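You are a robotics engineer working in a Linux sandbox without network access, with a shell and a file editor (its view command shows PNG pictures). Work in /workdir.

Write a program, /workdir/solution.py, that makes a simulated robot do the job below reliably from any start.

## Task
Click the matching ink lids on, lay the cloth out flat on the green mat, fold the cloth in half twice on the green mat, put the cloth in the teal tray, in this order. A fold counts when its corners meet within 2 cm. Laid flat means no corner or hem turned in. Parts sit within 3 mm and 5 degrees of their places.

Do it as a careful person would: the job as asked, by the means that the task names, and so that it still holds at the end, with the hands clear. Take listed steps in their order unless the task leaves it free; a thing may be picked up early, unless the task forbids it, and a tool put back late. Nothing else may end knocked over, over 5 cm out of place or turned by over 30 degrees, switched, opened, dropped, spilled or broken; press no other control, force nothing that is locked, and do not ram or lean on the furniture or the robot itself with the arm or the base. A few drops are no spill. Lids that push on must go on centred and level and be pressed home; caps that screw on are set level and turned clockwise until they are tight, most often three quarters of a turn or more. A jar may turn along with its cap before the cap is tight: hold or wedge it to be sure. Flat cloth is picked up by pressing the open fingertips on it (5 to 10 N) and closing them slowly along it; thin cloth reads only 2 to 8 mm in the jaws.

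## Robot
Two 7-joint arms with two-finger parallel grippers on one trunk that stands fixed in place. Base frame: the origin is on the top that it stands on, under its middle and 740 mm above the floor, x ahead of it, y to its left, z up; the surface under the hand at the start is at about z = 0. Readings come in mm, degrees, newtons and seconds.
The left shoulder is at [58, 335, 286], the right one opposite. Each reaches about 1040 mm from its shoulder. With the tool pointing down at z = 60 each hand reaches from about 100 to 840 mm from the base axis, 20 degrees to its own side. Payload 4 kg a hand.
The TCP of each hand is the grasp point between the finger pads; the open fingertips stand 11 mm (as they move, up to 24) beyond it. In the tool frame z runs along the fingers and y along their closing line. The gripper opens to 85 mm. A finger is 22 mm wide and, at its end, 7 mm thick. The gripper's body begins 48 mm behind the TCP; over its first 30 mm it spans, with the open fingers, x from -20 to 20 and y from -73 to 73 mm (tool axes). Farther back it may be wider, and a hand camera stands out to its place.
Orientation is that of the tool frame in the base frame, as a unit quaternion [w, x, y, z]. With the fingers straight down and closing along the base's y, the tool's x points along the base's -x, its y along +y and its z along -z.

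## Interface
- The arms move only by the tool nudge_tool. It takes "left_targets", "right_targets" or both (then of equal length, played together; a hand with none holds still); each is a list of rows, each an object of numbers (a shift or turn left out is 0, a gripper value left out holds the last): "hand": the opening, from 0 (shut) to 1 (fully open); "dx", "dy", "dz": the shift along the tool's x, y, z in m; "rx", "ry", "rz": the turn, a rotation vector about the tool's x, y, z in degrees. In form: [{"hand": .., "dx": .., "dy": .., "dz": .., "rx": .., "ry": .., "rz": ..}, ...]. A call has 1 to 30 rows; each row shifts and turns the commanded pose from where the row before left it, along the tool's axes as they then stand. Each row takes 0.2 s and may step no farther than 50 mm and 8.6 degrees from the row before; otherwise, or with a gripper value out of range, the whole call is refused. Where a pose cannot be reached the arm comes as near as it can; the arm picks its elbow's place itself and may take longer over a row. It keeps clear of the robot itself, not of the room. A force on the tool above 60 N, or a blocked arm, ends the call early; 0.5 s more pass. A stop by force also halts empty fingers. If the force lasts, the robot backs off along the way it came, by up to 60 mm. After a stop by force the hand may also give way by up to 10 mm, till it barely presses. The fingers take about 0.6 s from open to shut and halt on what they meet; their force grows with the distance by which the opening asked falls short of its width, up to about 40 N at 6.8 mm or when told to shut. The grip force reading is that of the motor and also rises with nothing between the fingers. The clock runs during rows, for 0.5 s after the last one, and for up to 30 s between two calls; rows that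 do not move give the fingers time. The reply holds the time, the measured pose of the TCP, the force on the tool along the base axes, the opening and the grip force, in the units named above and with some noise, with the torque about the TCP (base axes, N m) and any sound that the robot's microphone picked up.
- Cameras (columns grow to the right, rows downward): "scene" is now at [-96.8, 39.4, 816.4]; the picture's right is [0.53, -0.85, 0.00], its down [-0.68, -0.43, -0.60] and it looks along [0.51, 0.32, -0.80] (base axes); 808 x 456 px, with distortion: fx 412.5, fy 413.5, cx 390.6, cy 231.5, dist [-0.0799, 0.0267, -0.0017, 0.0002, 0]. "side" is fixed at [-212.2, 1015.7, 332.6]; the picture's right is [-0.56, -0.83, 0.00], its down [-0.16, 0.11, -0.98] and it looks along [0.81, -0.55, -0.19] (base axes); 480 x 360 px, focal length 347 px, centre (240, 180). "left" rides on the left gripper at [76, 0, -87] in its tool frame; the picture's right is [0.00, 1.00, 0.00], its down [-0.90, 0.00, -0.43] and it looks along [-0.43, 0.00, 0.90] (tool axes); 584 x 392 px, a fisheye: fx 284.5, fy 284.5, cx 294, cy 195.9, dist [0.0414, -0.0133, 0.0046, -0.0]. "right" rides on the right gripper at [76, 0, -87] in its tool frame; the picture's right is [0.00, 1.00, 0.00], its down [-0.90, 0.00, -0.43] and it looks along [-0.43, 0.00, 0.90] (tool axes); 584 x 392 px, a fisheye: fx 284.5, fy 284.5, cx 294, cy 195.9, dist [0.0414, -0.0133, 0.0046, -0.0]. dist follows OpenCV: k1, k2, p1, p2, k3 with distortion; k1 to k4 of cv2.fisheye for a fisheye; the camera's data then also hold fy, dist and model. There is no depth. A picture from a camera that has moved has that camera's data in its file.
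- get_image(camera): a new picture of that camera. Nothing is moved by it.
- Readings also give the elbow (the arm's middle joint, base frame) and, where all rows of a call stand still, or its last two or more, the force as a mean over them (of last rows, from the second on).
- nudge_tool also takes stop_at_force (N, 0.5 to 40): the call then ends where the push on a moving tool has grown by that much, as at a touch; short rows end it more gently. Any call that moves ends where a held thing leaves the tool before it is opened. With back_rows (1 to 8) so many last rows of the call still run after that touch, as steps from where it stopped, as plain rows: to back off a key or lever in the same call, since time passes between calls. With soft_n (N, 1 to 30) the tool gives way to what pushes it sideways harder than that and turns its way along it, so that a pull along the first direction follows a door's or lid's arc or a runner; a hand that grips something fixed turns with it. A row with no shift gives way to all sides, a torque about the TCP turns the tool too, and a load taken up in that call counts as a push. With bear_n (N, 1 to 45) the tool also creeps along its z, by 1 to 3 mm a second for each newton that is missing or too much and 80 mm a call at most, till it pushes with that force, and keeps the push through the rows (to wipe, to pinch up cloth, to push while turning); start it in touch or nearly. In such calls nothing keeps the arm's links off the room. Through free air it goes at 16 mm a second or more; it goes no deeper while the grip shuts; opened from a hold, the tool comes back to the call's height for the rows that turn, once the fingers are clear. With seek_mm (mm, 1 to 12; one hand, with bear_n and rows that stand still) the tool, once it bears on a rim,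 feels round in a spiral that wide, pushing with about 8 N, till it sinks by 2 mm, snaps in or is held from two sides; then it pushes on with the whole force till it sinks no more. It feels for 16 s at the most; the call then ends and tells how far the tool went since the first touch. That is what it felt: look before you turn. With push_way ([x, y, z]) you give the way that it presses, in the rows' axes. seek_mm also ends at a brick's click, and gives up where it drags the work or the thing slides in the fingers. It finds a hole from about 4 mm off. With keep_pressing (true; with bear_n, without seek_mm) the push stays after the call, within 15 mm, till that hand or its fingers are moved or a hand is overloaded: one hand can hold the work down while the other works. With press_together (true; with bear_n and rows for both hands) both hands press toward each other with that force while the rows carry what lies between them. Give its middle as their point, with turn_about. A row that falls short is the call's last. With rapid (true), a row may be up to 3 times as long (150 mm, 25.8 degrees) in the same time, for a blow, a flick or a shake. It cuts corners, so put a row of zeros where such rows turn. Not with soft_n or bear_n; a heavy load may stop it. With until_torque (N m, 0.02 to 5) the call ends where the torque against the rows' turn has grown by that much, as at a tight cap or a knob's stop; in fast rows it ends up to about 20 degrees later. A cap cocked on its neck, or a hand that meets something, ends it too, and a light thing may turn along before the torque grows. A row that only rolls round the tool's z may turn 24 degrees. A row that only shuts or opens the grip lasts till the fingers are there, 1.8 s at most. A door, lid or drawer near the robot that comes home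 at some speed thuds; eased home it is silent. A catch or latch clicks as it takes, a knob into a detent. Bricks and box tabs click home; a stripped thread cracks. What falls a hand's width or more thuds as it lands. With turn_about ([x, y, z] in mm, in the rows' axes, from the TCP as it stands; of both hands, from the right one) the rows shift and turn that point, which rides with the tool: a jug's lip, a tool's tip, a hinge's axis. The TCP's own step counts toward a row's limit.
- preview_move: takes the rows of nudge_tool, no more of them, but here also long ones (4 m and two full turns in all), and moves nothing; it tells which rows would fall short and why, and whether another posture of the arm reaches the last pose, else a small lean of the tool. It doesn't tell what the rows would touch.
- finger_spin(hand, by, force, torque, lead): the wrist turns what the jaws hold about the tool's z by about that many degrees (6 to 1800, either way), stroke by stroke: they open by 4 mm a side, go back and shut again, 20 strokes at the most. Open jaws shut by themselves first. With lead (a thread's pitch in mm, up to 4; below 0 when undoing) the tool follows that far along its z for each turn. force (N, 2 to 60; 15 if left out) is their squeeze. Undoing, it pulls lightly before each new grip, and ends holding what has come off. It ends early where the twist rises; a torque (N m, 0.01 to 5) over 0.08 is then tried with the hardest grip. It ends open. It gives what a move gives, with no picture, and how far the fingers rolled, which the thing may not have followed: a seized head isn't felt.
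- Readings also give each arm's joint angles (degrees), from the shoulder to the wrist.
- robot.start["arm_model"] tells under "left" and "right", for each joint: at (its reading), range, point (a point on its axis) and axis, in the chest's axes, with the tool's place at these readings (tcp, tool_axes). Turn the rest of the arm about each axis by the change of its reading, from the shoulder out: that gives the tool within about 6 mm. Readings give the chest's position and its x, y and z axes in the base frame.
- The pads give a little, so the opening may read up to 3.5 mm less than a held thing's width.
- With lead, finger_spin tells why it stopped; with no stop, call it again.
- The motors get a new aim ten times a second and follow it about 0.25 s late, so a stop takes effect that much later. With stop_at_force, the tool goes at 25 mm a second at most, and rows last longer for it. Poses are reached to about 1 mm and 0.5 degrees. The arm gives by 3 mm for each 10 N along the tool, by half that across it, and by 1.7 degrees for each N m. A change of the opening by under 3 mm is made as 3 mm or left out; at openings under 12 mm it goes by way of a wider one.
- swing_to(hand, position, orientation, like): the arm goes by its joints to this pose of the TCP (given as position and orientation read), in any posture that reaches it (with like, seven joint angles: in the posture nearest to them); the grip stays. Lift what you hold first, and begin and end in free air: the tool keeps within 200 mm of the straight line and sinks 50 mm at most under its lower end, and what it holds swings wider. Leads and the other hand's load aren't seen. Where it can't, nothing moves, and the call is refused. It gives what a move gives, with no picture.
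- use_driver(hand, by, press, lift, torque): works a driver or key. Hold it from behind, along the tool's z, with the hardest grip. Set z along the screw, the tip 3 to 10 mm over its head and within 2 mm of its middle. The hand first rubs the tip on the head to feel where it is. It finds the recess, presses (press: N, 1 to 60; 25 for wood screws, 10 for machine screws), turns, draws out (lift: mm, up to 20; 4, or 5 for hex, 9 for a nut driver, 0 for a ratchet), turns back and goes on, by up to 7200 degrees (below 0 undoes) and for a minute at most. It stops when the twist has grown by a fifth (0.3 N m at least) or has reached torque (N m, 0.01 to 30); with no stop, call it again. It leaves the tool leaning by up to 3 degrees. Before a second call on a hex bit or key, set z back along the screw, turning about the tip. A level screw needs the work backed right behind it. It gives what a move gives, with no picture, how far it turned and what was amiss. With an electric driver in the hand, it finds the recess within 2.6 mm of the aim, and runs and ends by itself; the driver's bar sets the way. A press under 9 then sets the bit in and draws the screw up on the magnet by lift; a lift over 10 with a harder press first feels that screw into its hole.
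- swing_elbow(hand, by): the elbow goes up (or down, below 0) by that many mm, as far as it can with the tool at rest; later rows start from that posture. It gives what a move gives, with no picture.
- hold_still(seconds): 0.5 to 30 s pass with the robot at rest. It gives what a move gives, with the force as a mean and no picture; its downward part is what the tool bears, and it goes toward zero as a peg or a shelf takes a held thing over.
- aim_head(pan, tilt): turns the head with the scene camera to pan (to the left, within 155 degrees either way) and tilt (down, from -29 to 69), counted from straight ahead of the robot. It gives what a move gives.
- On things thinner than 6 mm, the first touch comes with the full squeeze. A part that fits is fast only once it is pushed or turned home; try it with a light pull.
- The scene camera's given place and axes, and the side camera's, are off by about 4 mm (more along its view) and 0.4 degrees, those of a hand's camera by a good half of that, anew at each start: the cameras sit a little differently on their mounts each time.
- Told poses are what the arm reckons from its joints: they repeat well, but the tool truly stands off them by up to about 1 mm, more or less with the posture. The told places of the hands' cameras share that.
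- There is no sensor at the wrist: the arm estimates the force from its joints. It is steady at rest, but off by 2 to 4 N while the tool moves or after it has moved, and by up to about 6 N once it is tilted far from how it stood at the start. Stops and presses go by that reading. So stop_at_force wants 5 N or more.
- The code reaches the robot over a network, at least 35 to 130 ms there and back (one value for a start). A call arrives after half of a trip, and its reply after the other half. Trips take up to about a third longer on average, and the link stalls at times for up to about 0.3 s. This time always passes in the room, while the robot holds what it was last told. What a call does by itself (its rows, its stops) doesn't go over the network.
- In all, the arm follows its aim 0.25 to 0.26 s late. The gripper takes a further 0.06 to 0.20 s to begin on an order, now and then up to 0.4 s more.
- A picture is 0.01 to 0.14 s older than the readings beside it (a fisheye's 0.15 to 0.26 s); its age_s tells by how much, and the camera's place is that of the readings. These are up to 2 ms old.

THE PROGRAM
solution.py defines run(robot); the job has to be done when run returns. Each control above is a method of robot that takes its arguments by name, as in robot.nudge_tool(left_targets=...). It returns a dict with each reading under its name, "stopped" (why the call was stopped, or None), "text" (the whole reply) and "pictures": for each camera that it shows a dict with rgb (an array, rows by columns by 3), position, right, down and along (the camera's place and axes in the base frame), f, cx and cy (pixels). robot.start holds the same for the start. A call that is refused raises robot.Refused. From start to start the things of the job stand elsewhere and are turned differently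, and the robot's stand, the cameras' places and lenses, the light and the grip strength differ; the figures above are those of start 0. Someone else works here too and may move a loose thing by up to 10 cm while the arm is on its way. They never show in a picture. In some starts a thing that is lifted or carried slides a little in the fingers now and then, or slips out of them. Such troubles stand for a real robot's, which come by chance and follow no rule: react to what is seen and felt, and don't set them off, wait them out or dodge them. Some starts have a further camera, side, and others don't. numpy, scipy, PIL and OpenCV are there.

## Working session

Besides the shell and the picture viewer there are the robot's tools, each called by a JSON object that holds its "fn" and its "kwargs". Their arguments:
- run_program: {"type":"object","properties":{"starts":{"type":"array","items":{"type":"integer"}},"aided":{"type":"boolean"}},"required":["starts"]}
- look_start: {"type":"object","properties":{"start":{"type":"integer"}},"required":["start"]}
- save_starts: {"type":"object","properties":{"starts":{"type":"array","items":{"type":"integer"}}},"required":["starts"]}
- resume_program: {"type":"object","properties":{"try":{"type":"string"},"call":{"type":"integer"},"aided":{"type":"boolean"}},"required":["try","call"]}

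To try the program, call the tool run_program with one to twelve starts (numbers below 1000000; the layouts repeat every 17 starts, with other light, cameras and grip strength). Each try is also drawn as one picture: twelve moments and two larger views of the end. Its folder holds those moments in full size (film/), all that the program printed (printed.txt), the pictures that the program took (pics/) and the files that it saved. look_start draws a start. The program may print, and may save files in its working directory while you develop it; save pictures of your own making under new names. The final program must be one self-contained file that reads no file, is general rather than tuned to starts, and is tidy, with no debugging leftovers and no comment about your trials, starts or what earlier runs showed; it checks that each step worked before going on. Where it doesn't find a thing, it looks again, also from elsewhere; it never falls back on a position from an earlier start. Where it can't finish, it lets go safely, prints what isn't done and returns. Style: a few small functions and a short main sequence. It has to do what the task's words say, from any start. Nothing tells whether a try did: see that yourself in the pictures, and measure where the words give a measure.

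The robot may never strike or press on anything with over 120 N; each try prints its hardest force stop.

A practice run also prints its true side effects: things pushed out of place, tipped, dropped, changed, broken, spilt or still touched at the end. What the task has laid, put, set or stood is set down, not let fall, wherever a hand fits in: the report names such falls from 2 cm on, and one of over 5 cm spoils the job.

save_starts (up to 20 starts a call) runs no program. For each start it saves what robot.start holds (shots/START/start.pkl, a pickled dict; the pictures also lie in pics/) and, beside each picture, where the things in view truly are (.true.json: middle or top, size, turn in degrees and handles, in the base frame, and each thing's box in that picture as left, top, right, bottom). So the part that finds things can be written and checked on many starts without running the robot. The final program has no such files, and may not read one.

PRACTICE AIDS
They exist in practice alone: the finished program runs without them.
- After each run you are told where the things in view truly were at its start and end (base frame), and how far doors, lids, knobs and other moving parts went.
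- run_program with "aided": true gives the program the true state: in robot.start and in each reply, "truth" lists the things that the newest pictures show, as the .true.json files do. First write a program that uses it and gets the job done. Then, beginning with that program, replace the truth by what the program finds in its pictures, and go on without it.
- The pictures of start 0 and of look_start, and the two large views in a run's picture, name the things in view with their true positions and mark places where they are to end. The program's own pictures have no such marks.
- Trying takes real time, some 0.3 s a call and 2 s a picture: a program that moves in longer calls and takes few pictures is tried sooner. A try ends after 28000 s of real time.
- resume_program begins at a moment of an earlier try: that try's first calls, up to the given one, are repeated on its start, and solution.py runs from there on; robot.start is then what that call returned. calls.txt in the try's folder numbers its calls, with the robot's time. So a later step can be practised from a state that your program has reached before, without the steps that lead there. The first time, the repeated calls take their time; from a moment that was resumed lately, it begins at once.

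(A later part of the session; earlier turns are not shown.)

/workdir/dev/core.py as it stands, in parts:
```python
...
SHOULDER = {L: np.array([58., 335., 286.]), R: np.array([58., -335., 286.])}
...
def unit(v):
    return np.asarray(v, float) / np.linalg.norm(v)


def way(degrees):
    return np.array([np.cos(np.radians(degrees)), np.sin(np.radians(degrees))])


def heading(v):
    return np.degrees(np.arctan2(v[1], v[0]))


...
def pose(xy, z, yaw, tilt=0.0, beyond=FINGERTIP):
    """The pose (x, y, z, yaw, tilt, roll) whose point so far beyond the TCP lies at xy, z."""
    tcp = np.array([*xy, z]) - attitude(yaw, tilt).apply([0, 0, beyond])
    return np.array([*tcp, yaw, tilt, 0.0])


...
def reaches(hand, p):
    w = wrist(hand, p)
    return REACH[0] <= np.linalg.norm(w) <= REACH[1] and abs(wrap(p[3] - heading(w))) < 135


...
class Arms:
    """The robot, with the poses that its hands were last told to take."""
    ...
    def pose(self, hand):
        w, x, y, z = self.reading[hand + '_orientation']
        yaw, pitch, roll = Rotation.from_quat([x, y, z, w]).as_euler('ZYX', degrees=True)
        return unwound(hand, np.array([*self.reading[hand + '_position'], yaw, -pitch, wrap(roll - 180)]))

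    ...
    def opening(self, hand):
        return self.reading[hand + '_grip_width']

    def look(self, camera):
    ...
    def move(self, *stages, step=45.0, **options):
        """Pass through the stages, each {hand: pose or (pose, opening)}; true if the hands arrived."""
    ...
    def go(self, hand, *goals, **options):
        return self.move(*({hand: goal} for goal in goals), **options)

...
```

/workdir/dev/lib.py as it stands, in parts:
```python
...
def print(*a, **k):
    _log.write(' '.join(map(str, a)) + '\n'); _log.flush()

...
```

```bash
cd /workdir; cat dev/lib.py; cat dev/e2.py; cat dev/top.py dev/geo.py dev/sheet.py; cat runs/008_start20/calls.txt | cut -c1-160; python3 -c "
import json;print(json.dumps(json.load(open('shots/3/pics/000_scene.true.json')),indent=0)[:3000])" | tr '\n' ' '
```

```text
import time, pickle
import numpy as np, cv2
from scipy.spatial.transform import Rotation as Rot

_log = open('log.txt', 'w')
def print(*a, **k):
    _log.write(' '.join(map(str, a)) + '\n'); _log.flush()

L, R = 'left', 'right'
SHOULDER = {L: np.array([58., 335., 286.]), R: np.array([58., -335., 286.])}
unit = lambda v: np.asarray(v, float) / np.linalg.norm(v)
heading = lambda v: np.degrees(np.arctan2(v[1], v[0]))
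way = lambda a: np.array([np.cos(np.radians(a)), np.sin(np.radians(a))])

def down(yaw, tilt=0.0, roll=0.0):
    return Rot.from_euler('ZYX', [yaw, -tilt, 180 + roll], degrees=True)

def wrap(a, period=360):
    return (a + period / 2) % period - period / 2

def radial(h, p):
    return heading(np.asarray(p[:2]) - SHOULDER[h][:2])

def tip(h, xy, z, yaw=None, w=None, least=0.0, tilt=None):
    """Pose that has the shut fingertips over xy with their lowest edge at z."""
    yaw = radial(h, xy) if yaw is None else yaw
    for t in np.arange(least, 91, 1.0) if tilt is None else [tilt]:
        ax = down(yaw, t).apply([0, 0, 1])
        p = np.array([*xy, z + 11 * abs(np.sin(np.radians(t)))]) - 24 * ax
        if np.linalg.norm(p - 310 * ax - SHOULDER[h]) < 718:
            break
    return (*p, yaw, t, w)

def steps(a, b, k, w=None):
    out = []
    for i in range(k):
        u, v = a + (b - a) * i / k, a + (b - a) * (i + 1) / k
        Ri = down(*u[3:]).inv()
        d = Ri.apply((v - u)[:3]) / 1000
        rv = (Ri * down(*v[3:])).as_rotvec(degrees=True)
        row = dict(zip(('dx', 'dy', 'dz', 'rx', 'ry', 'rz'), map(float, [*d, *rv])))
        if w is not None:
            row['hand'] = float(w) / 85
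        out.append(row)
    return out

class Bot:
    def __init__(self, robot):
        self.r = robot
        self.last = robot.start
        self.n = 0
        self.cmd = {h: self.pose(h) for h in SHOULDER}
        self.truth = {t['name']: t for t in robot.start.get('truth', [])}
        self.rng = np.random.default_rng(int(abs(robot.start['left_position'][0] * 1000 + robot.start['right_position'][2] * 10)))
    def pose(self, h):
        p = np.array(self.last[h + '_position'], float)
        q = self.last[h + '_orientation']
        yaw, pitch, roll = Rot.from_quat([q[1], q[2], q[3], q[0]]).as_euler('ZYX', degrees=True)
        a = radial(h, p)
        return np.array([*p, a + wrap(yaw - a), -pitch, wrap(roll - 180)])
    def tips(self, h):
        p = self.pose(h)
        return p[:3] + 24 * down(*p[3:]).apply([0, 0, 1])
    def width(self, h):
        return self.last[h + '_grip_width']
    def nudge(self, **kw):
        t = time.time()
        self.last = r = self.r.nudge_tool(**kw)
        self.n += 1
        s = ''
        for h in (L, R):
            if h + '_targets' in kw:
                s += f" {h[0]} n={len(kw[h+'_targets'])} p={np.round(self.pose(h),1).tolist()} F={r[h+'_force']} w={r[h+'_grip_width']} gf={r[h+'_finger_force']}"
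        extra = [l[:150] for l in r['text'].split('\n') if not l.startswith(('left', 'right', 'time_s', 'chest', 'head'))]
        print(f"[{self.n}] t={r['time_s']} real={time.time()-t:.0f}{s}", extra or '')
        return r
    def move(self, ways, speed=48.0, turn=8.0, **kw):
        """ways: list of {hand: (x, y, z, yaw, tilt, width)}"""
        rows = {h: [] for h in ways[0]}
        for step in ways:
            k, nxt = 1, {}
            for h, w in step.items():
                v = np.array([*w[:5], 0.0]); r = radial(h, v); v[3] = r + wrap(v[3] - r)
                d = v - self.cmd[h]; nxt[h] = v
                k = max(k, int(np.ceil(max(np.linalg.norm(d[:3]) / speed, np.linalg.norm(d[3:]) / turn))))
            for h, w in step.items():
                rows[h] += steps(self.cmd[h], nxt[h], k, w[5] if len(w) > 5 else None)
                self.cmd[h] = nxt[h]
        for i in range(0, len(rows[h]), 30):
            self.nudge(**{h + '_targets': rows[h][i:i + 30] for h in rows}, **kw)
            if self.last['stopped']:
                break
        for h in rows:
            d = self.pose(h) - self.cmd[h]
            if self.last['stopped'] or (np.linalg.norm(self.last[h + '_force']) < 5 and np.abs(d).max() > 2.5):
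                print('   resync', h, np.round(d, 1))
                self.cmd[h] = self.pose(h)
        return self.last
    def go(self, h, ways, **kw):
        return self.move([{h: w} for w in ways], **kw)
    def both(self, ways, **kw):
        return self.move([{L: a, R: b} for a, b in ways], **kw)
    def look(self, cam):
        r = self.r.get_image(camera=cam)
        self.n += 1
        self.truth.update({t['name']: t for t in r.get('truth', [])})
        c = self.truth.get('cloth', {})
        print(f"[{self.n}] picture {cam}", c.get('own_corners'), c.get('lies_open'), c.get('top_z'))
        pickle.dump((r['pictures'][cam], self.truth, {k: v for k, v in r.items() if k not in ('pictures', 'truth')}), open(f'look{self.n:03d}_{cam}.pkl', 'wb'))
        return r['pictures'][cam]
    def corners(self):
        return np.array(self.truth['cloth']['own_corners'])[:, :2]

def overview(b, c, z=250, yaw=None):
    yaw = radial(L, c) if yaw is None else yaw
    x, y = np.array(c) - 95 * way(yaw)
    b.go(L, [(x, y, z, yaw, 20, 85)])
    return b.look(L)

def pinch(b, spots, w=55, z0=0.0, above=60, press=2.5, step=5):
    """spots: {hand: (xy, yaw)}"""
    t = {h: tip(h, xy, z0, yaw)[4] for h, (xy, yaw) in spots.items()}
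    at = lambda z, w: {h: tip(h, xy, z, yaw, w, tilt=t[h]) for h, (xy, yaw) in spots.items()}
    b.move([at(z0 + above, w)])
    b.move([at(z0 + 12, w), at(z0 - press - sink(w), w)], speed=25)
    ws = np.r_[np.arange(w - step, 13, -step), 0, 0]
    b.move([at(z0 - press - sink(v), v) for v in ws])
    for h in spots:
        if b.last[h + '_finger_force'] < 12 and b.width(h) > 3:
            print('   LATCHED', h)
            b.nudge(**{h + '_targets': [{'hand': 0.0}]})
    return [b.width(h) for h in spots]

def sink(w):
    return 13 * (w / 85) ** 2.4
def run(robot):
    b = Bot(robot)
    k = b.corners()
    M = np.array(b.truth['green mat']['top'][:2])
    A = lambda a, bb: M + a * way(45) + bb * way(135)
    y0 = float(b.rng.choice([-15, -5, 7])); w = int(b.rng.choice([50, 60])); press = float(b.rng.choice([0.5, 2]))
    zend = float(b.rng.choice([10, 30]))
    print('PARAM y0', y0, 'w', w, 'press', press, 'zend', zend)
    b.both([(tip(L, (560, 400), 150, 0), tip(R, (400, 100), 150, 45))])
    pinch(b, {L: (k[3] + 20 * way(175) + 25 * way(265), -5), R: (k[2] + 20 * way(50) + 25 * way(-40), 50)}, 55, 0, press=1)
    def pair(bb, z, w=None, a=-130, D=235):
        return (tip(L, A(a + D, bb), z, 45, w), tip(R, A(a, bb), z, 48, w))
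    b.both([(tip(L, b.tips(L)[:2], 100, 10), tip(R, b.tips(R)[:2], 100, 45)), pair(-130, 330, a=-250), pair(-180, 320)], speed=40)
    b.both([pair(-170, 240), pair(50, 40), pair(120, 10)], speed=30)
    b.both([pair(120, 10, 55)])
    b.both([pair(120, 80, 55), (tip(L, A(0, 0), 200, 30), tip(R, (450, 100), 200, 50))])
    overview(b, M)
    k = b.corners()
    far, near = (k[0], k[1])
    e = unit(far - near); n = np.array([-e[1], e[0]]); inset = 17
    pl, pr = far - inset * e + (y0 + w / 2) * n, near + inset * e + (y0 + w / 2) * n
    b.both([(tip(L, pl, 100, heading(e)), tip(R, pr, 100, heading(e)))])
    print('GRIP', pinch(b, {L: (pl, heading(e)), R: (pr, heading(e))}, w, 2, press=press))
    D = np.linalg.norm(pl - pr) + 2
    b.both([(tip(L, pl, 60, heading(e)), tip(R, pr, 60, heading(e))), pair(60, 320, D=D), pair(180, 310, D=D)], speed=40)
    b.look('side')
    b.both([pair(170, 240, D=D), pair(-50, 50, D=D), pair(-120, zend, D=D)], speed=30)
    b.both([pair(-120, 4, D=D), pair(-120, 4, 30, D=D), pair(-120, 3, 60, D=D)])
    b.both([pair(-120, 80, 55), (tip(L, A(0, 0), 200, 30), tip(R, (450, 100), 200, 50))])
    overview(b, M)
    k = b.corners()
    a, c = (k[2] + k[3]) / 2, (k[0] + k[1]) / 2
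    n = unit(c - a); yaw = heading(n) + 90
    off = y0 + w / 2
    print('GRIP', pinch(b, {L: (a + off * n, yaw)}, w, 2, press=press))
    span = np.linalg.norm(c - a) - 2 * off
    H = float(b.rng.choice([60, 110])); print('PARAM H', H)
    b.go(L, [tip(L, a + (off + span * (1 - np.cos(t)) / 2) * n, 6 + H * np.sin(t), yaw) for t in np.linspace(0, np.pi, 16)[1:]])
    b.go(L, [tip(L, c - off * n, 6, yaw, 50)])
    b.go(L, [tip(L, c - off * n, 80, yaw, 50)])
    overview(b, M)
import sys, glob, pickle, os, numpy as np, cv2
sys.path.insert(0,'/workdir/dev')
from geo import *
def top(f, half=220, res=0.8, c=None):
    cam,truth,_=pickle.load(open(f,'rb'))
    if c is None:
        if 'cloth' in truth: c=np.array(truth['cloth']['centre'][:2])
        else:
            p,a=np.array(cam['position']),np.array(cam['along']); c=(p-a*p[2]/a[2])[:2]
    n=int(2*half/res); g=(np.arange(n)-n/2)*res
    A,B=np.meshgrid(-g,-g,indexing='ij')
    P=np.stack([c[0]+(A-B)*.7071,c[1]+(A+B)*.7071,np.full_like(A,3)],-1)
    uv=project(cam,P).astype(np.float32)
    im=cv2.remap(cam['rgb'],uv[...,0],uv[...,1],cv2.INTER_CUBIC)[:,:,::-1].copy()
    if 'cloth' in truth:
        for i,q in enumerate(truth['cloth']['own_corners']):
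            o=np.array(cam['position']); q=np.array(q); q=o+(q-o)*(3-o[2])/(q[2]-o[2]+1e-6)
            d=q[:2]-c; a=(d[0]+d[1])*.7071; b=(d[1]-d[0])*.7071
            pt=(int(np.clip(n/2-b/res,-999,2999)),int(np.clip(n/2-a/res,-999,2999)))
            cv2.circle(im,pt,3,(0,0,255),-1); cv2.putText(im,str(i),(pt[0]+5,pt[1]),0,0.5,(0,0,255),1)
        lab=f"{os.path.basename(f)[4:-4]} open {truth['cloth']['lies_open']} top {truth['cloth']['top_z']}"
    else: lab=os.path.basename(f)[4:-4]
    lab=f.split('/')[-2]+' '+lab
    cv2.putText(im,lab,(4,16),0,0.5,(0,0,0),3); cv2.putText(im,lab,(4,16),0,0.5,(0,255,255),1)
    return im
if __name__=='__main__':
    files=[f for p in sys.argv[1].split(',') for f in sorted(glob.glob(p))]
    cols=int(sys.argv[2]) if len(sys.argv)>2 else 3
    res=float(sys.argv[3]) if len(sys.argv)>3 else 0.9
    ims=[top(f,res=res) for f in files]
    cols=min(cols,len(ims))
    while len(ims)%cols: ims.append(ims[0]*0)
    cv2.imwrite('/tmp/a.png',np.vstack([np.hstack(ims[i:i+cols]) for i in range(0,len(ims),cols)]))
import numpy as np, cv2
def project(cam, P):
    P=np.asarray(P,float); d=P-np.asarray(cam['position'])
    x,y,z=d@np.asarray(cam['right']),d@np.asarray(cam['down']),d@np.asarray(cam['along'])
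    k=cam.get('dist',[0]*5)
    if cam.get('model')=='fisheye':
        r=np.hypot(x,y)+1e-9; t=np.arctan2(r,z); t2=t*t
        s=t*(1+t2*(k[0]+t2*(k[1]+t2*(k[2]+t2*k[3]))))/r
        u,v=x*s,y*s
    else:
        x,y=x/z,y/z; r2=x*x+y*y; g=1+r2*(k[0]+r2*(k[1]+r2*k[4]))
        u=x*g+2*k[2]*x*y+k[3]*(r2+2*x*x); v=y*g+k[2]*(r2+2*y*y)+2*k[3]*x*y
    return np.stack([cam['cx']+cam['f']*u, cam['cy']+cam.get('fy',cam['f'])*v],-1)
def ortho(cam,x0,x1,y0,y1,z,res=1.0):
    # picture: x up, y left
    xs=np.arange(x1,x0,-res); ys=np.arange(y1,y0,-res)
    X,Y=np.meshgrid(xs,ys,indexing='ij')
    uv=project(cam,np.stack([X,Y,np.full_like(X,z)],-1)).astype(np.float32)
    return cv2.remap(cam['rgb'],uv[...,0],uv[...,1],cv2.INTER_CUBIC)
import sys, glob, cv2, numpy as np, os
def sheet(files, out, cols=3, w=584):
    ims=[]
    for f in files:
        im=cv2.imread(f); h=int(im.shape[0]*w/im.shape[1]); im=cv2.resize(im,(w,h),interpolation=cv2.INTER_AREA if w<im.shape[1] else cv2.INTER_CUBIC)
        lab=os.path.basename(f)[:-4]
        cv2.putText(im,lab,(4,16),0,0.55,(0,0,0),3); cv2.putText(im,lab,(4,16),0,0.55,(0,255,255),1)
        ims.append(im)
    H=max(i.shape[0] for i in ims)
    ims=[cv2.copyMakeBorder(i,0,H-i.shape[0],0,0,0) for i in ims]
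    while len(ims)%cols: ims.append(ims[0]*0)
    cv2.imwrite(out,np.vstack([np.hstack(ims[i:i+cols]) for i in range(0,len(ims),cols)]))
if __name__=='__main__':
    pat=sys.argv[1]
    files=[f for p in pat.split(',') for f in sorted(glob.glob(p)) if '/000_' not in f]
    cols=int(sys.argv[2]) if len(sys.argv)>2 else 3
    w=int(sys.argv[3]) if len(sys.argv)>3 else 584
    if len(sys.argv)>4: files=files[int(sys.argv[4]):int(sys.argv[5])]
    sheet(files,'/tmp/a.png',cols,w); print(len(files))
1 5.2 s nudge_tool
2 6.8 s nudge_tool
3 8.0 s nudge_tool
4 16.8 s nudge_tool
5 17.6 s nudge_tool
6 21.3 s nudge_tool
7 25.2 s nudge_tool
8 26.6 s nudge_tool
9 30.2 s nudge_tool
10 31.8 s nudge_tool
11 31.9 s get_image
12 35.1 s nudge_tool
13 37.1 s nudge_tool
14 38.4 s nudge_tool
15 56.3 s nudge_tool
16 61.2 s nudge_tool
17 61.3 s get_image
18 66.0 s nudge_tool
19 68.9 s nudge_tool
20 72.1 s nudge_tool
21 74.3 s nudge_tool
22 74.4 s get_image
23 76.8 s nudge_tool
24 78.0 s nudge_tool
25 85.7 s nudge_tool
26 86.6 s nudge_tool
27 90.2 s nudge_tool
28 92.4 s nudge_tool
29 93.7 s nudge_tool
30 95.6 s nudge_tool
31 95.7 s get_image
{ "time_s": 0.0, "things": [ { "name": "ink pad block", "centre": [ 356.0, 371.0, 13.0 ], "size": [ 190.0, 56.0, 25.0 ], "yaw": -134.0, "tilt": 0, "foot_top_z": [ 0.0, 25.0 ], "box": [ 355, 231, 387, 284 ] }, { "name": "red ink pad lid", "centre": [ 211.0, 338.0, 8.0 ], "size": [ 39.0, 39.0, 16.0 ], "yaw": -61.0, "tilt": 0, "foot_top_z": [ 0.0, 16.0 ], "box": [ 345, 289, 360, 304 ] }, { "name": "green ink pad lid", "centre": [ 330.0, 474.0, 8.0 ], "size": [ 39.0, 39.0, 16.0 ], "yaw": -105.0, "tilt": 0, "foot_top_z": [ 0.0, 16.0 ], "box": [ 330, 240, 347, 256 ] }, { "name": "blue ink pad lid", "centre": [ 279.0, 420.0, 8.0 ], "size": [ 39.0, 39.0, 16.0 ], "yaw":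 149.0, "tilt": 0, "foot_top_z": [ 0.0, 16.0 ], "box": [ 335, 259, 351, 275 ] }, { "name": "cloth", "centre": [ 541.0, 203.0, 19.0 ], "corners": [ [ 491.0, 323.0, 1.0 ], [ 493.0, 109.0, 1.0 ], [ 537.0, 94.0, 16.0 ], [ 623.0, 327.0, 4.0 ] ], "top_z": 66.0, "own_corners": [ [ 579.0, 148.0, 1.0 ], [ 493.0, 109.0, 1.0 ], [ 429.0, 236.0, 1.0 ], [ 623.0, 327.0, 4.0 ] ], "lies_open": 0.33, "box": [ 403, 208, 473, 259 ] }, { "name": "green mat", "top": [ 641.0, 535.0, 2.0 ], "size": [ 380.0, 360.0 ], "yaw": -135.0 }, { "name": "cloth tray", "top": [ 822.0, 819.0, 4.0 ], "size": [ 204.0, 224.0 ], "yaw": -135.0 } ] } 
```

View /workdir/start0/pics/000_scene.png

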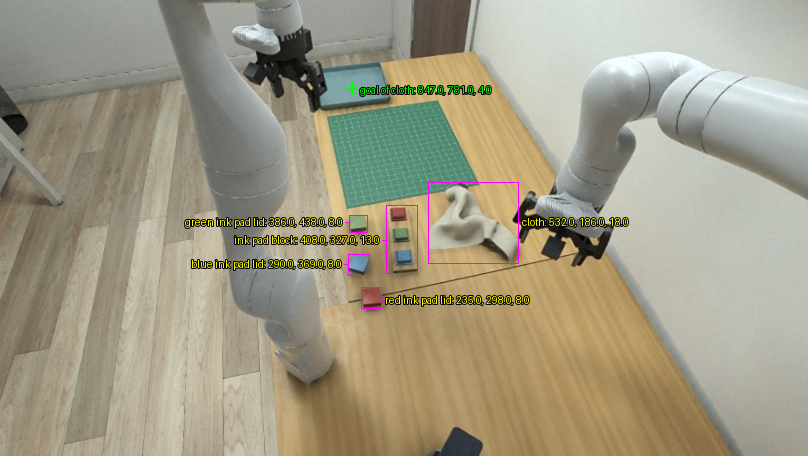

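```bash
cd /workdir; python3 dev/top.py 'runs/008_start20/look*left.pkl,runs/008_start122/look*left.pkl' 3 0.85; ls runs/008_start20 runs/008_start122; cat runs/008_start20/log.txt | cut -c1-260
```

```text
runs/008_start122:
calls.txt
film
film.png
log.txt
look012_left.pkl
look018_side.pkl
look023_left.pkl
look031_left.pkl
pics
printed.txt
solution.py

runs/008_start20:
calls.txt
film
film.png
log.txt
look011_left.pkl
look017_side.pkl
look022_left.pkl
look031_left.pkl
pics
printed.txt
solution.py
PARAM y0 -15.0 w 50 press 2.0 zend 10.0
[1] t=5.2 real=7 l n=23 p=[560.0, 400.1, 173.8, -0.2, -0.0, 0.0] F=[-0.6, 1.7, -0.2] w=85.2 gf=0.2 r n=23 p=[399.8, 99.9, 173.9, 45.1, -0.1, 0.1] F=[-0.4, -0.3, 1.3] w=85.2 gf=0.0 
[2] t=6.8 real=3 l n=4 p=[600.6, 303.7, 83.5, -5.2, -0.1, 0.1] F=[-0.2, 0.2, -0.2] w=55.3 gf=0.1 r n=4 p=[461.3, 234.5, 83.8, 50.1, -0.4, -0.2] F=[-0.3, -0.3, 0.5] w=55.3 gf=0.0 
[3] t=8.0 real=3 l n=3 p=[601.2, 305.1, 22.6, -4.9, -0.0, 0.5] F=[-1.0, 1.2, 8.8] w=55.9 gf=2.2 r n=3 p=[461.8, 236.0, 21.2, 49.9, 0.0, -0.3] F=[-0.5, -0.9, 6.2] w=55.6 gf=0.5 
[4] t=16.8 real=33 l n=10 p=[600.3, 296.8, 27.8, -5.7, 0.3, -0.9] F=[-3.3, -4.9, 9.5] w=6.8 gf=8.3 r n=10 p=[461.4, 235.9, 25.6, 49.9, 0.2, -0.4] F=[-1.1, -0.5, 5.1] w=2.7 gf=38.9 
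   LATCHED left
[5] t=17.6 real=4 l n=1 p=[600.3, 296.8, 27.8, -5.7, 0.3, -0.9] F=[-3.2, -4.9, 9.5] w=6.8 gf=8.3 
[6] t=21.3 real=14 l n=15 p=[832.7, 469.9, 347.0, 44.5, 35.9, 0.3] F=[-0.9, 1.7, -0.8] w=2.0 gf=38.8 r n=15 p=[667.1, 301.4, 344.1, 48.1, 44.9, -0.2] F=[2.5, -0.7, -1.1] w=2.7 gf=38.7 
[7] t=25.2 real=14 l n=16 p=[630.3, 693.5, 34.7, 44.9, -0.1, -0.3] F=[-0.1, -1.1, 0.1] w=2.0 gf=38.9 r n=16 p=[452.8, 514.3, 33.7, 48.2, 48.8, -0.2] F=[2.4, -2.2, -0.8] w=2.7 gf=38.9 
[8] t=26.6 real=4 l n=1 p=[630.4, 693.5, 34.0, 44.8, 0.0, 0.1] F=[-0.4, 0.3, 0.6] w=54.7 gf=0.1 r n=1 p=[452.2, 514.3, 34.2, 48.2, 48.6, -0.0] F=[0.9, -2.6, -0.4] w=55.3 gf=0.1 
[9] t=30.2 real=4 l n=11 p=[641.1, 534.4, 223.5, 30.1, -0.1, 0.1] F=[-0.7, -0.2, -0.1] w=54.7 gf=0.0 r n=11 p=[450.1, 100.1, 223.1, 49.8, 0.0, 0.1] F=[0.0, 0.1, 1.9] w=55.3 gf=0.0 
[10] t=31.8 real=2 l n=3 p=[551.0, 503.6, 250.0, 18.7, 20.0, 0.2] F=[2.1, 0.9, -1.7] w=85.2 gf=0.1 
[11] picture left [[826.0, 507.0, 9.0], [656.0, 349.0, 3.0], [459.0, 517.0, 3.0], [615.0, 722.0, 3.0]] 0.82 34.0
[12] t=35.1 real=3 l n=8 p=[802.9, 498.6, 126.4, 42.5, 13.1, -0.0] F=[0.0, 0.0, -0.7] w=85.2 gf=0.2 r n=8 p=[650.2, 357.1, 126.1, 42.6, 40.1, 0.2] F=[1.3, -2.5, 0.7] w=55.3 gf=0.1 
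[13] t=37.1 real=2 l n=1 p=[803.0, 499.1, 86.7, 43.0, 11.1, -0.2] F=[0.0, 0.6, -0.5] w=50.3 gf=0.1 r n=1 p=[649.9, 356.9, 85.5, 42.8, 40.2, 0.2] F=[0.2, -2.0, 0.9] w=50.3 gf=0.1 
[14] t=38.4 real=3 l n=3 p=[804.3, 498.3, 25.9, 43.0, 11.3, -0.0] F=[-0.1, -0.7, 5.9] w=50.8 gf=0.9 r n=3 p=[651.8, 357.4, 25.2, 42.6, 40.5, 0.3] F=[1.4, -1.8, 5.1] w=50.3 gf=0.2 
[15] t=56.3 real=53 l n=9 p=[804.2, 498.3, 28.5, 42.8, 11.2, -0.1] F=[1.0, 0.7, 6.7] w=2.0 gf=11.3 r n=9 p=[651.5, 357.2, 27.5, 42.4, 40.2, 0.2] F=[0.3, -3.2, 4.8] w=2.4 gf=38.8 
GRIP [2.0, 2.4]
[16] t=61.2 real=16 l n=15 p=[564.3, 710.1, 334.7, 44.7, 2.2, -0.0] F=[0.5, -0.4, -1.2] w=2.0 gf=10.6 r n=15 p=[409.0, 553.1, 330.5, 47.9, 65.9, 0.0] F=[1.1, -2.2, -1.7] w=2.4 gf=39.3 
[17] picture side [[577.0, 722.0, 320.0], [421.0, 543.0, 317.0], [424.0, 546.0, 32.0], [544.0, 714.0, 10.0]] 0.11 333.0
[18] t=66.0 real=17 l n=16 p=[774.3, 498.2, 34.1, 44.8, 5.0, -0.2] F=[0.9, 0.0, -0.1] w=2.0 gf=10.8 r n=16 p=[626.1, 348.3, 37.2, 47.8, 34.2, 0.2] F=[0.9, -0.9, -0.3] w=2.4 gf=38.6 
[19] t=68.9 real=7 l n=3 p=[774.2, 497.8, 27.9, 44.8, 5.0, -0.1] F=[0.7, 0.7, 0.6] w=60.0 gf=0.0 r n=3 p=[625.4, 348.1, 29.2, 48.1, 34.0, -0.3] F=[0.6, -2.1, 1.1] w=60.4 gf=0.0 
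[20] t=72.1 real=5 l n=9 p=[641.1, 534.4, 223.2, 30.0, -0.0, -0.1] F=[0.8, 0.8, 0.4] w=54.7 gf=0.0 r n=9 p=[449.9, 99.7, 222.9, 50.1, -0.2, -0.2] F=[0.1, 0.1, 1.5] w=55.3 gf=0.1 
[21] t=74.3 real=2 l n=3 p=[552.1, 503.5, 249.2, 18.7, 20.0, 0.2] F=[0.5, 0.6, -0.4] w=84.8 gf=0.0 
[22] picture left [[793.0, 506.0, 9.0], [610.0, 321.0, 3.0], [403.0, 482.0, 2.0], [558.0, 704.0, 3.0]] 0.94 21.0
[23] t=76.8 real=2 l n=5 p=[488.3, 585.3, 86.0, 50.6, 0.2, -0.1] F=[0.7, 0.4, -0.6] w=50.0 gf=0.0 
[24] t=78.0 real=2 l n=3 p=[489.5, 585.5, 23.6, 50.6, 0.2, -0.4] F=[-1.4, 0.8, 7.9] w=50.3 gf=2.0 
[25] t=85.7 real=13 l n=9 p=[491.7, 585.6, 27.8, 50.9, 0.3, -0.1] F=[2.0, -2.0, 7.6] w=5.6 gf=5.9 
   LATCHED left
[26] t=86.6 real=2 l n=1 p=[491.7, 585.6, 27.8, 50.9, 0.3, -0.1] F=[2.0, -2.0, 7.7] w=5.6 gf=5.7 
GRIP [5.6]
PARAM H 60.0
[27] t=90.2 real=9 l n=15 p=[694.3, 419.7, 33.7, 50.9, 0.1, 0.2] F=[-2.3, 1.7, 6.4] w=2.0 gf=39.2 
[28] t=92.4 real=5 l n=1 p=[694.5, 419.7, 34.6, 50.9, -0.1, 0.0] F=[1.3, 0.4, -0.2] w=50.0 gf=0.0 
   resync left [ 0.8 -0.1  4.6  0.  -0.1  0. ]
[29] t=93.7 real=5 l n=2 p=[692.9, 418.0, 98.5, 50.9, 0.2, -0.1] F=[0.0, 0.4, -1.4] w=50.0 gf=0.0 
   resync left [-0.8 -1.8 -5.5  0.   0.2 -0.1]
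[30] t=95.6 real=2 l n=5 p=[551.4, 504.6, 250.8, 18.7, 20.0, 0.1] F=[1.6, 1.3, -1.3] w=84.8 gf=0.0 
[31] picture left [[784.0, 512.0, 9.0], [620.0, 317.0, 3.0], [571.0, 377.0, 7.0], [598.0, 456.0, 6.0]] 0.43 34.0
```

View /tmp/a.png

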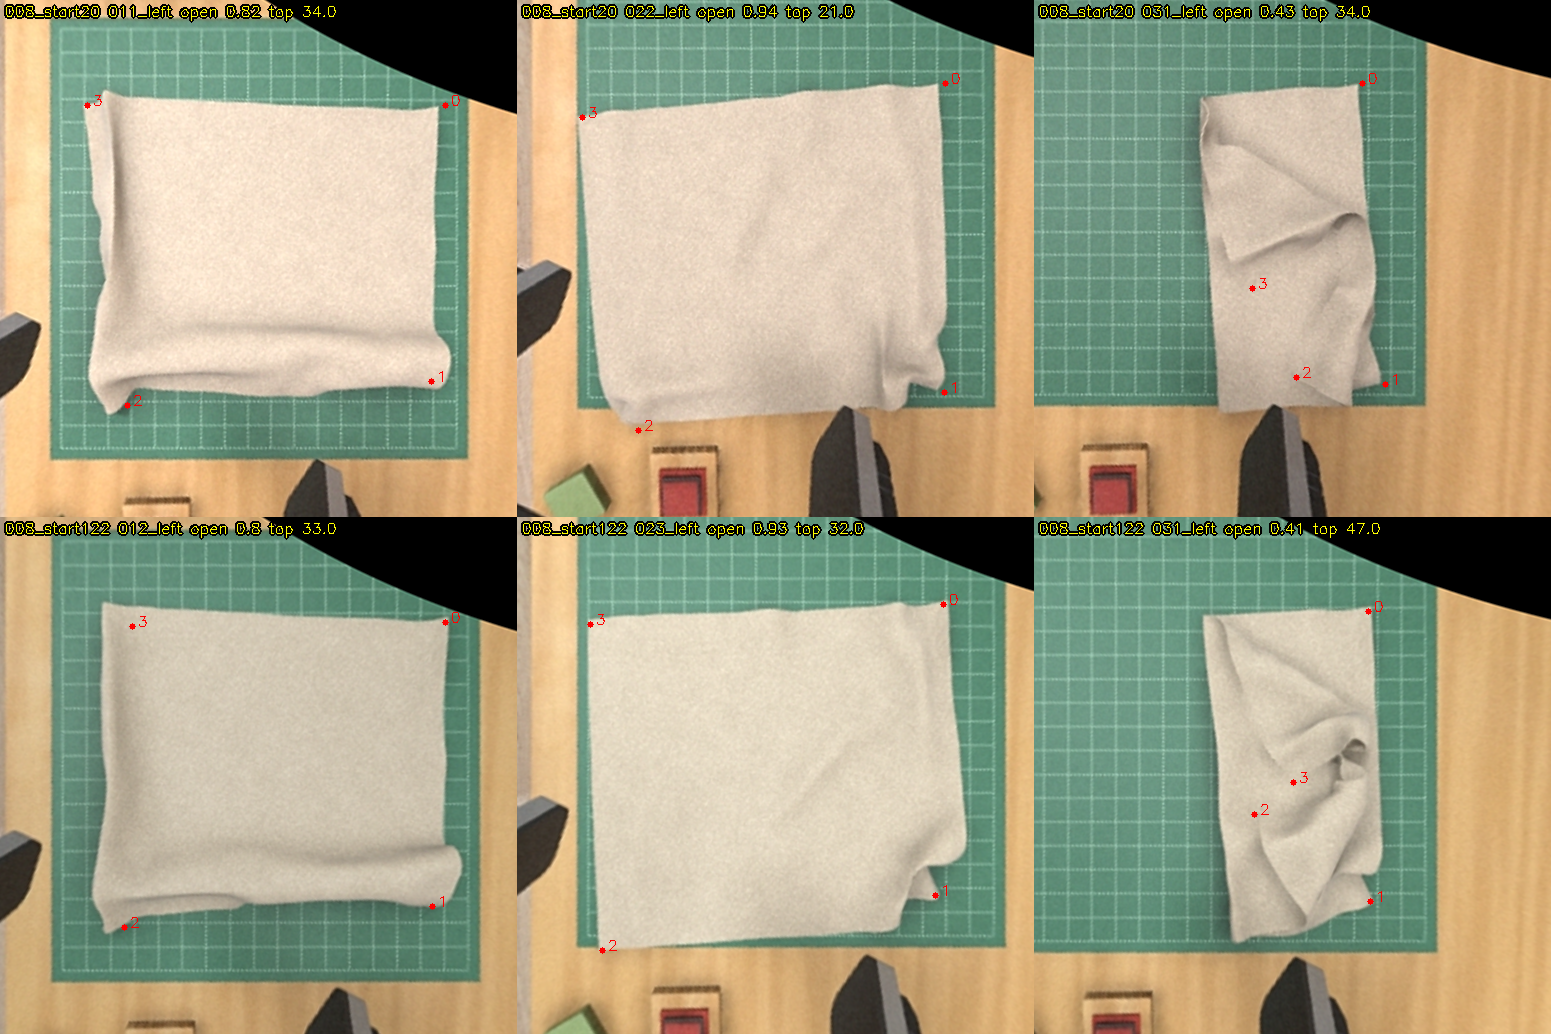

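```bash
cd /workdir; cat > dev/hand.py <<'EOF'


# ---------------------------------------------------------------- handling cloth

def over(hand, xy, z, yaw, tilt=None):
    """The pose with the shut fingertips' lowest edge at xy, z, leaning no more than the reach asks."""
    for lean in [tilt] if tilt is not None else sorted(range(-30, 80), key=abs):
        p = pose(xy, z + 11 * abs(np.sin(np.radians(lean))), yaw, lean)
        if reaches(hand, p):
            break
    return p


def sink(opening):
    """How much higher the fingertips stand when open than when shut."""
    return 13 * (opening / 85) ** 2.4


def pinch(arms, spots, opening=50, floor=2.0, press=2.0):
    """Press the open fingertips on the cloth and close them along it; spots is {hand: (xy, yaw)}."""
    tilts = {hand: over(hand, xy, floor - 8, yaw)[4] for hand, (xy, yaw) in spots.items()}
    at = lambda z, w: {hand: (over(hand, xy, z, yaw, tilts[hand]), w) for hand, (xy, yaw) in spots.items()}
    arms.move(at(floor + 50, opening))
    arms.move(at(floor + 12, opening), at(floor - press - sink(opening), opening), step=25)
    arms.move(*(at(floor - press - sink(w), w) for w in [*np.arange(opening - 5, 13, -5), 0, 0]))
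    return [arms.opening(hand) for hand in spots]


def overview(arms, c, z=250):
    yaw = heading(c - SHOULDER[L][:2])
    arms.go(L, (np.array([*(c - 95 * way(yaw)), z, yaw, 20, 0]), 85))
    return arms.look(L)


def corners(arms):
    return np.array(arms.truth['cloth']['own_corners'])[:, :2]


def drag(arms, hand, start, end, yaw=None, force=5, floor=3.0, opening=0):
    yaw = heading(start - SHOULDER[hand][:2]) if yaw is None else yaw
    tilt = max(over(hand, xy, floor - 6, yaw)[4] for xy in (start, end))
    at = lambda xy, z: (over(hand, xy, z - sink(opening), yaw, tilt), opening)
    arms.go(hand, at(start, 50))
    arms.go(hand, at(start, 10), at(start, floor - 0.3 * force), step=15)
    arms.go(hand, at(end, floor - 0.3 * force), step=8)
    arms.go(hand, at(end, 50))
EOF
cat > dev/e6.py <<'EOF'

def run(robot):
    b = Arms(robot)
    b.look(L)
    M = np.array([641., 535.])
    k = corners(b); c = k.mean(0)
    d = unit(k[1] - c)
    drag(b, L, k[1] - 22 * d, k[1] + 8 * d)
    overview(b, M)
    k = corners(b); c = k.mean(0)
    d = unit(k[2] - c)
    drag(b, L, k[0] - 22 * unit(k[0] - c), k[0] - 22 * unit(k[0] - c) + 40 * way(45))
    overview(b, M)
    k = corners(b); c = k.mean(0)
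    m = (k[2] + k[3]) / 2
    drag(b, L, m - 20 * unit(m - c), m + 10 * unit(m - c))
    overview(b, M)
EOF
cat dev/core.py dev/hand.py dev/e6.py > solution.py; grep -c . runs/008_start122/calls.txt; sed -n 20,25p runs/008_start122/calls.txt; sed -n 20,24p runs/008_start3/calls.txt
```

```text
31
20 53.2 s nudge_tool
21 56.4 s nudge_tool
22 58.5 s nudge_tool
23 58.6 s get_image
24 60.9 s nudge_tool
25 62.1 s nudge_tool
20 54.5 s nudge_tool
21 55.9 s nudge_tool
22 56.0 s get_image
23 57.6 s nudge_tool
24 58.7 s nudge_tool
```

{"fn": "resume_program", "kwargs": {"try": "008_start20", "call": 22, "aided": true}}

```text
start 20: the program ran to its end; ended at 101 s after 19 calls; force stops 0; side effects: none; picture: runs/013_start20/film.png
truly, at the start (base frame, mm): ink pad block middle [356.0, 371.0, 13.0], turned -134.0 degrees; red ink pad lid middle [211.0, 338.0, 8.0], turned -61.0 degrees; green ink pad lid middle [330.0, 474.0, 8.0], turned -105.0 degrees; blue ink pad lid middle [279.0, 420.0, 8.0], turned 149.0 degrees; cloth middle [541.0, 203.0, 19.0], its own corners [[579.0, 148.0, 1.0], [493.0, 109.0, 1.0], [429.0, 236.0, 1.0], [623.0, 327.0, 4.0]], 33% lying open; green mat top [641.0, 535.0, 2.0], turned -135.0 degrees; cloth tray top [822.0, 819.0, 4.0], turned -135.0 degrees
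truly, at the end (base frame, mm): ink pad block middle [356.0, 371.0, 13.0], turned -134.0 degrees; red ink pad lid middle [211.0, 338.0, 8.0], turned -61.0 degrees; green ink pad lid middle [330.0, 474.0, 8.0], turned -105.0 degrees; blue ink pad lid middle [279.0, 420.0, 8.0], turned 149.0 degrees; cloth middle [590.0, 520.0, 3.0], its own corners [[798.0, 539.0, 11.0], [641.0, 320.0, 4.0], [384.0, 494.0, 1.0], [546.0, 719.0, 1.0]], 100% lying open; green mat top [641.0, 535.0, 2.0], turned -135.0 degrees; cloth tray top [822.0, 819.0, 4.0], turned -135.0 degrees
```

{"fn": "resume_program", "kwargs": {"try": "008_start122", "call": 23, "aided": true}}

```text
start 122: the program ran to its end; ended at 86 s after 19 calls; force stops 0; side effects: none; picture: runs/014_start122/film.png
truly, at the start (base frame, mm): ink pad block middle [356.0, 371.0, 13.0], turned -134.0 degrees; red ink pad lid middle [211.0, 338.0, 8.0], turned -61.0 degrees; green ink pad lid middle [330.0, 474.0, 8.0], turned -105.0 degrees; blue ink pad lid middle [279.0, 420.0, 8.0], turned 149.0 degrees; cloth middle [541.0, 203.0, 19.0], its own corners [[579.0, 148.0, 1.0], [493.0, 109.0, 1.0], [429.0, 236.0, 1.0], [623.0, 327.0, 4.0]], 33% lying open; green mat top [641.0, 535.0, 2.0], turned -135.0 degrees; cloth tray top [822.0, 819.0, 4.0], turned -135.0 degrees
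truly, at the end (base frame, mm): ink pad block middle [356.0, 371.0, 13.0], turned -134.0 degrees; red ink pad lid middle [211.0, 338.0, 8.0], turned -61.0 degrees; green ink pad lid middle [330.0, 474.0, 8.0], turned -105.0 degrees; blue ink pad lid middle [279.0, 420.0, 8.0], turned 149.0 degrees; cloth middle [599.0, 535.0, 3.0], its own corners [[807.0, 551.0, 11.0], [647.0, 335.0, 5.0], [391.0, 515.0, 3.0], [557.0, 735.0, 1.0]], 100% lying open; green mat top [641.0, 535.0, 2.0], turned -135.0 degrees; cloth tray top [822.0, 819.0, 4.0], turned -135.0 degrees
```

```bash
cd /workdir; ls -d runs/01[3-9]*
```

```text
runs/013_start20
runs/014_start122
```

```bash
cd /workdir; python3 dev/top.py 'runs/013_start20/look*left.pkl,runs/014_start122/look*left.pkl' 4 1.0; cat runs/013_start20/log.txt | cut -c1-200; ls -ld --time-style=full-iso runs/013* runs/014*
```

```text
[1] picture left [[793.0, 506.0, 9.0], [610.0, 321.0, 3.0], [403.0, 482.0, 2.0], [558.0, 704.0, 3.0]] 0.9 21.0
[2] t=77.2 l n=6 p=[607.0, 342.7, 74.8, 1.3, 0.1, 0.1] F=[1.9, 0.0, -0.1] w=0.0 gf=28.7 
[3] t=78.6 l n=4 p=[607.8, 343.2, 27.5, 1.3, 0.1, 0.1] F=[0.0, 0.4, 4.2] w=0.0 gf=28.6 
[4] t=80.0 l n=4 p=[610.9, 315.2, 27.5, 0.9, 0.3, -0.0] F=[0.8, 2.5, 2.0] w=0.0 gf=28.7 
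[5] t=81.8 l n=2 p=[610.9, 311.9, 74.0, 0.9, 0.3, -0.2] F=[-0.1, 0.7, -0.3] w=0.0 gf=29.1 
[6] t=83.6 l n=6 p=[549.9, 504.2, 248.9, 19.3, 20.1, -0.1] F=[1.3, 0.4, -0.9] w=85.2 gf=0.1 
[7] picture left [[796.0, 498.0, 9.0], [611.0, 296.0, 3.0], [403.0, 482.0, 1.0], [558.0, 704.0, 4.0]] 1.0 20.0
[8] t=86.6 l n=7 p=[770.3, 496.6, 75.9, 13.0, 9.4, -0.0] F=[-0.3, 0.2, -1.5] w=0.0 gf=31.6 
[9] t=88.0 l n=4 p=[770.9, 496.9, 28.5, 13.0, 8.9, -0.1] F=[0.4, 1.9, 3.2] w=0.0 gf=31.7 
[10] t=89.8 l n=6 p=[797.7, 524.4, 28.4, 13.0, 8.7, -0.2] F=[-1.2, -0.9, 2.2] w=0.0 gf=31.1 
[11] t=91.6 l n=2 p=[798.0, 525.6, 75.3, 13.0, 9.0, -0.1] F=[1.6, 1.0, -0.3] w=0.0 gf=31.5 
[12] t=93.9 l n=7 p=[550.1, 504.3, 249.0, 19.2, 20.1, -0.0] F=[1.9, 0.4, -1.3] w=85.2 gf=0.1 
[13] picture left [[820.0, 529.0, 11.0], [657.0, 308.0, 3.0], [404.0, 482.0, 1.0], [560.0, 704.0, 3.0]] 1.0 12.0
[14] t=95.6 l n=5 p=[498.5, 581.2, 72.9, 29.3, 0.1, -0.3] F=[1.3, 0.8, 1.7] w=0.0 gf=31.3 
[15] t=97.1 l n=4 p=[498.3, 581.1, 27.1, 29.2, -0.0, -0.1] F=[-1.4, 0.5, 6.7] w=0.0 gf=31.0 
[16] t=98.5 l n=4 p=[475.9, 597.2, 27.5, 29.1, 0.4, -0.3] F=[2.4, -1.0, 4.3] w=0.0 gf=31.8 
[17] t=99.5 l n=2 p=[473.1, 598.2, 73.1, 29.3, 0.1, -0.0] F=[0.0, 0.1, -0.4] w=0.0 gf=32.0 
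[18] t=101.2 l n=5 p=[550.8, 504.1, 249.6, 19.3, 20.0, -0.3] F=[0.0, 1.3, -1.8] w=85.2 gf=0.0 
[19] picture left [[798.0, 539.0, 11.0], [641.0, 320.0, 4.0], [384.0, 494.0, 1.0], [546.0, 719.0, 1.0]] 1.0 13.0
drwxr-xr-x 4 agent agent 4096 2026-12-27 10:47:30.443885757 +0000 runs/013_start20
drwxr-xr-x 4 agent agent 4096 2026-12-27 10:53:28.507869677 +0000 runs/014_start122
```

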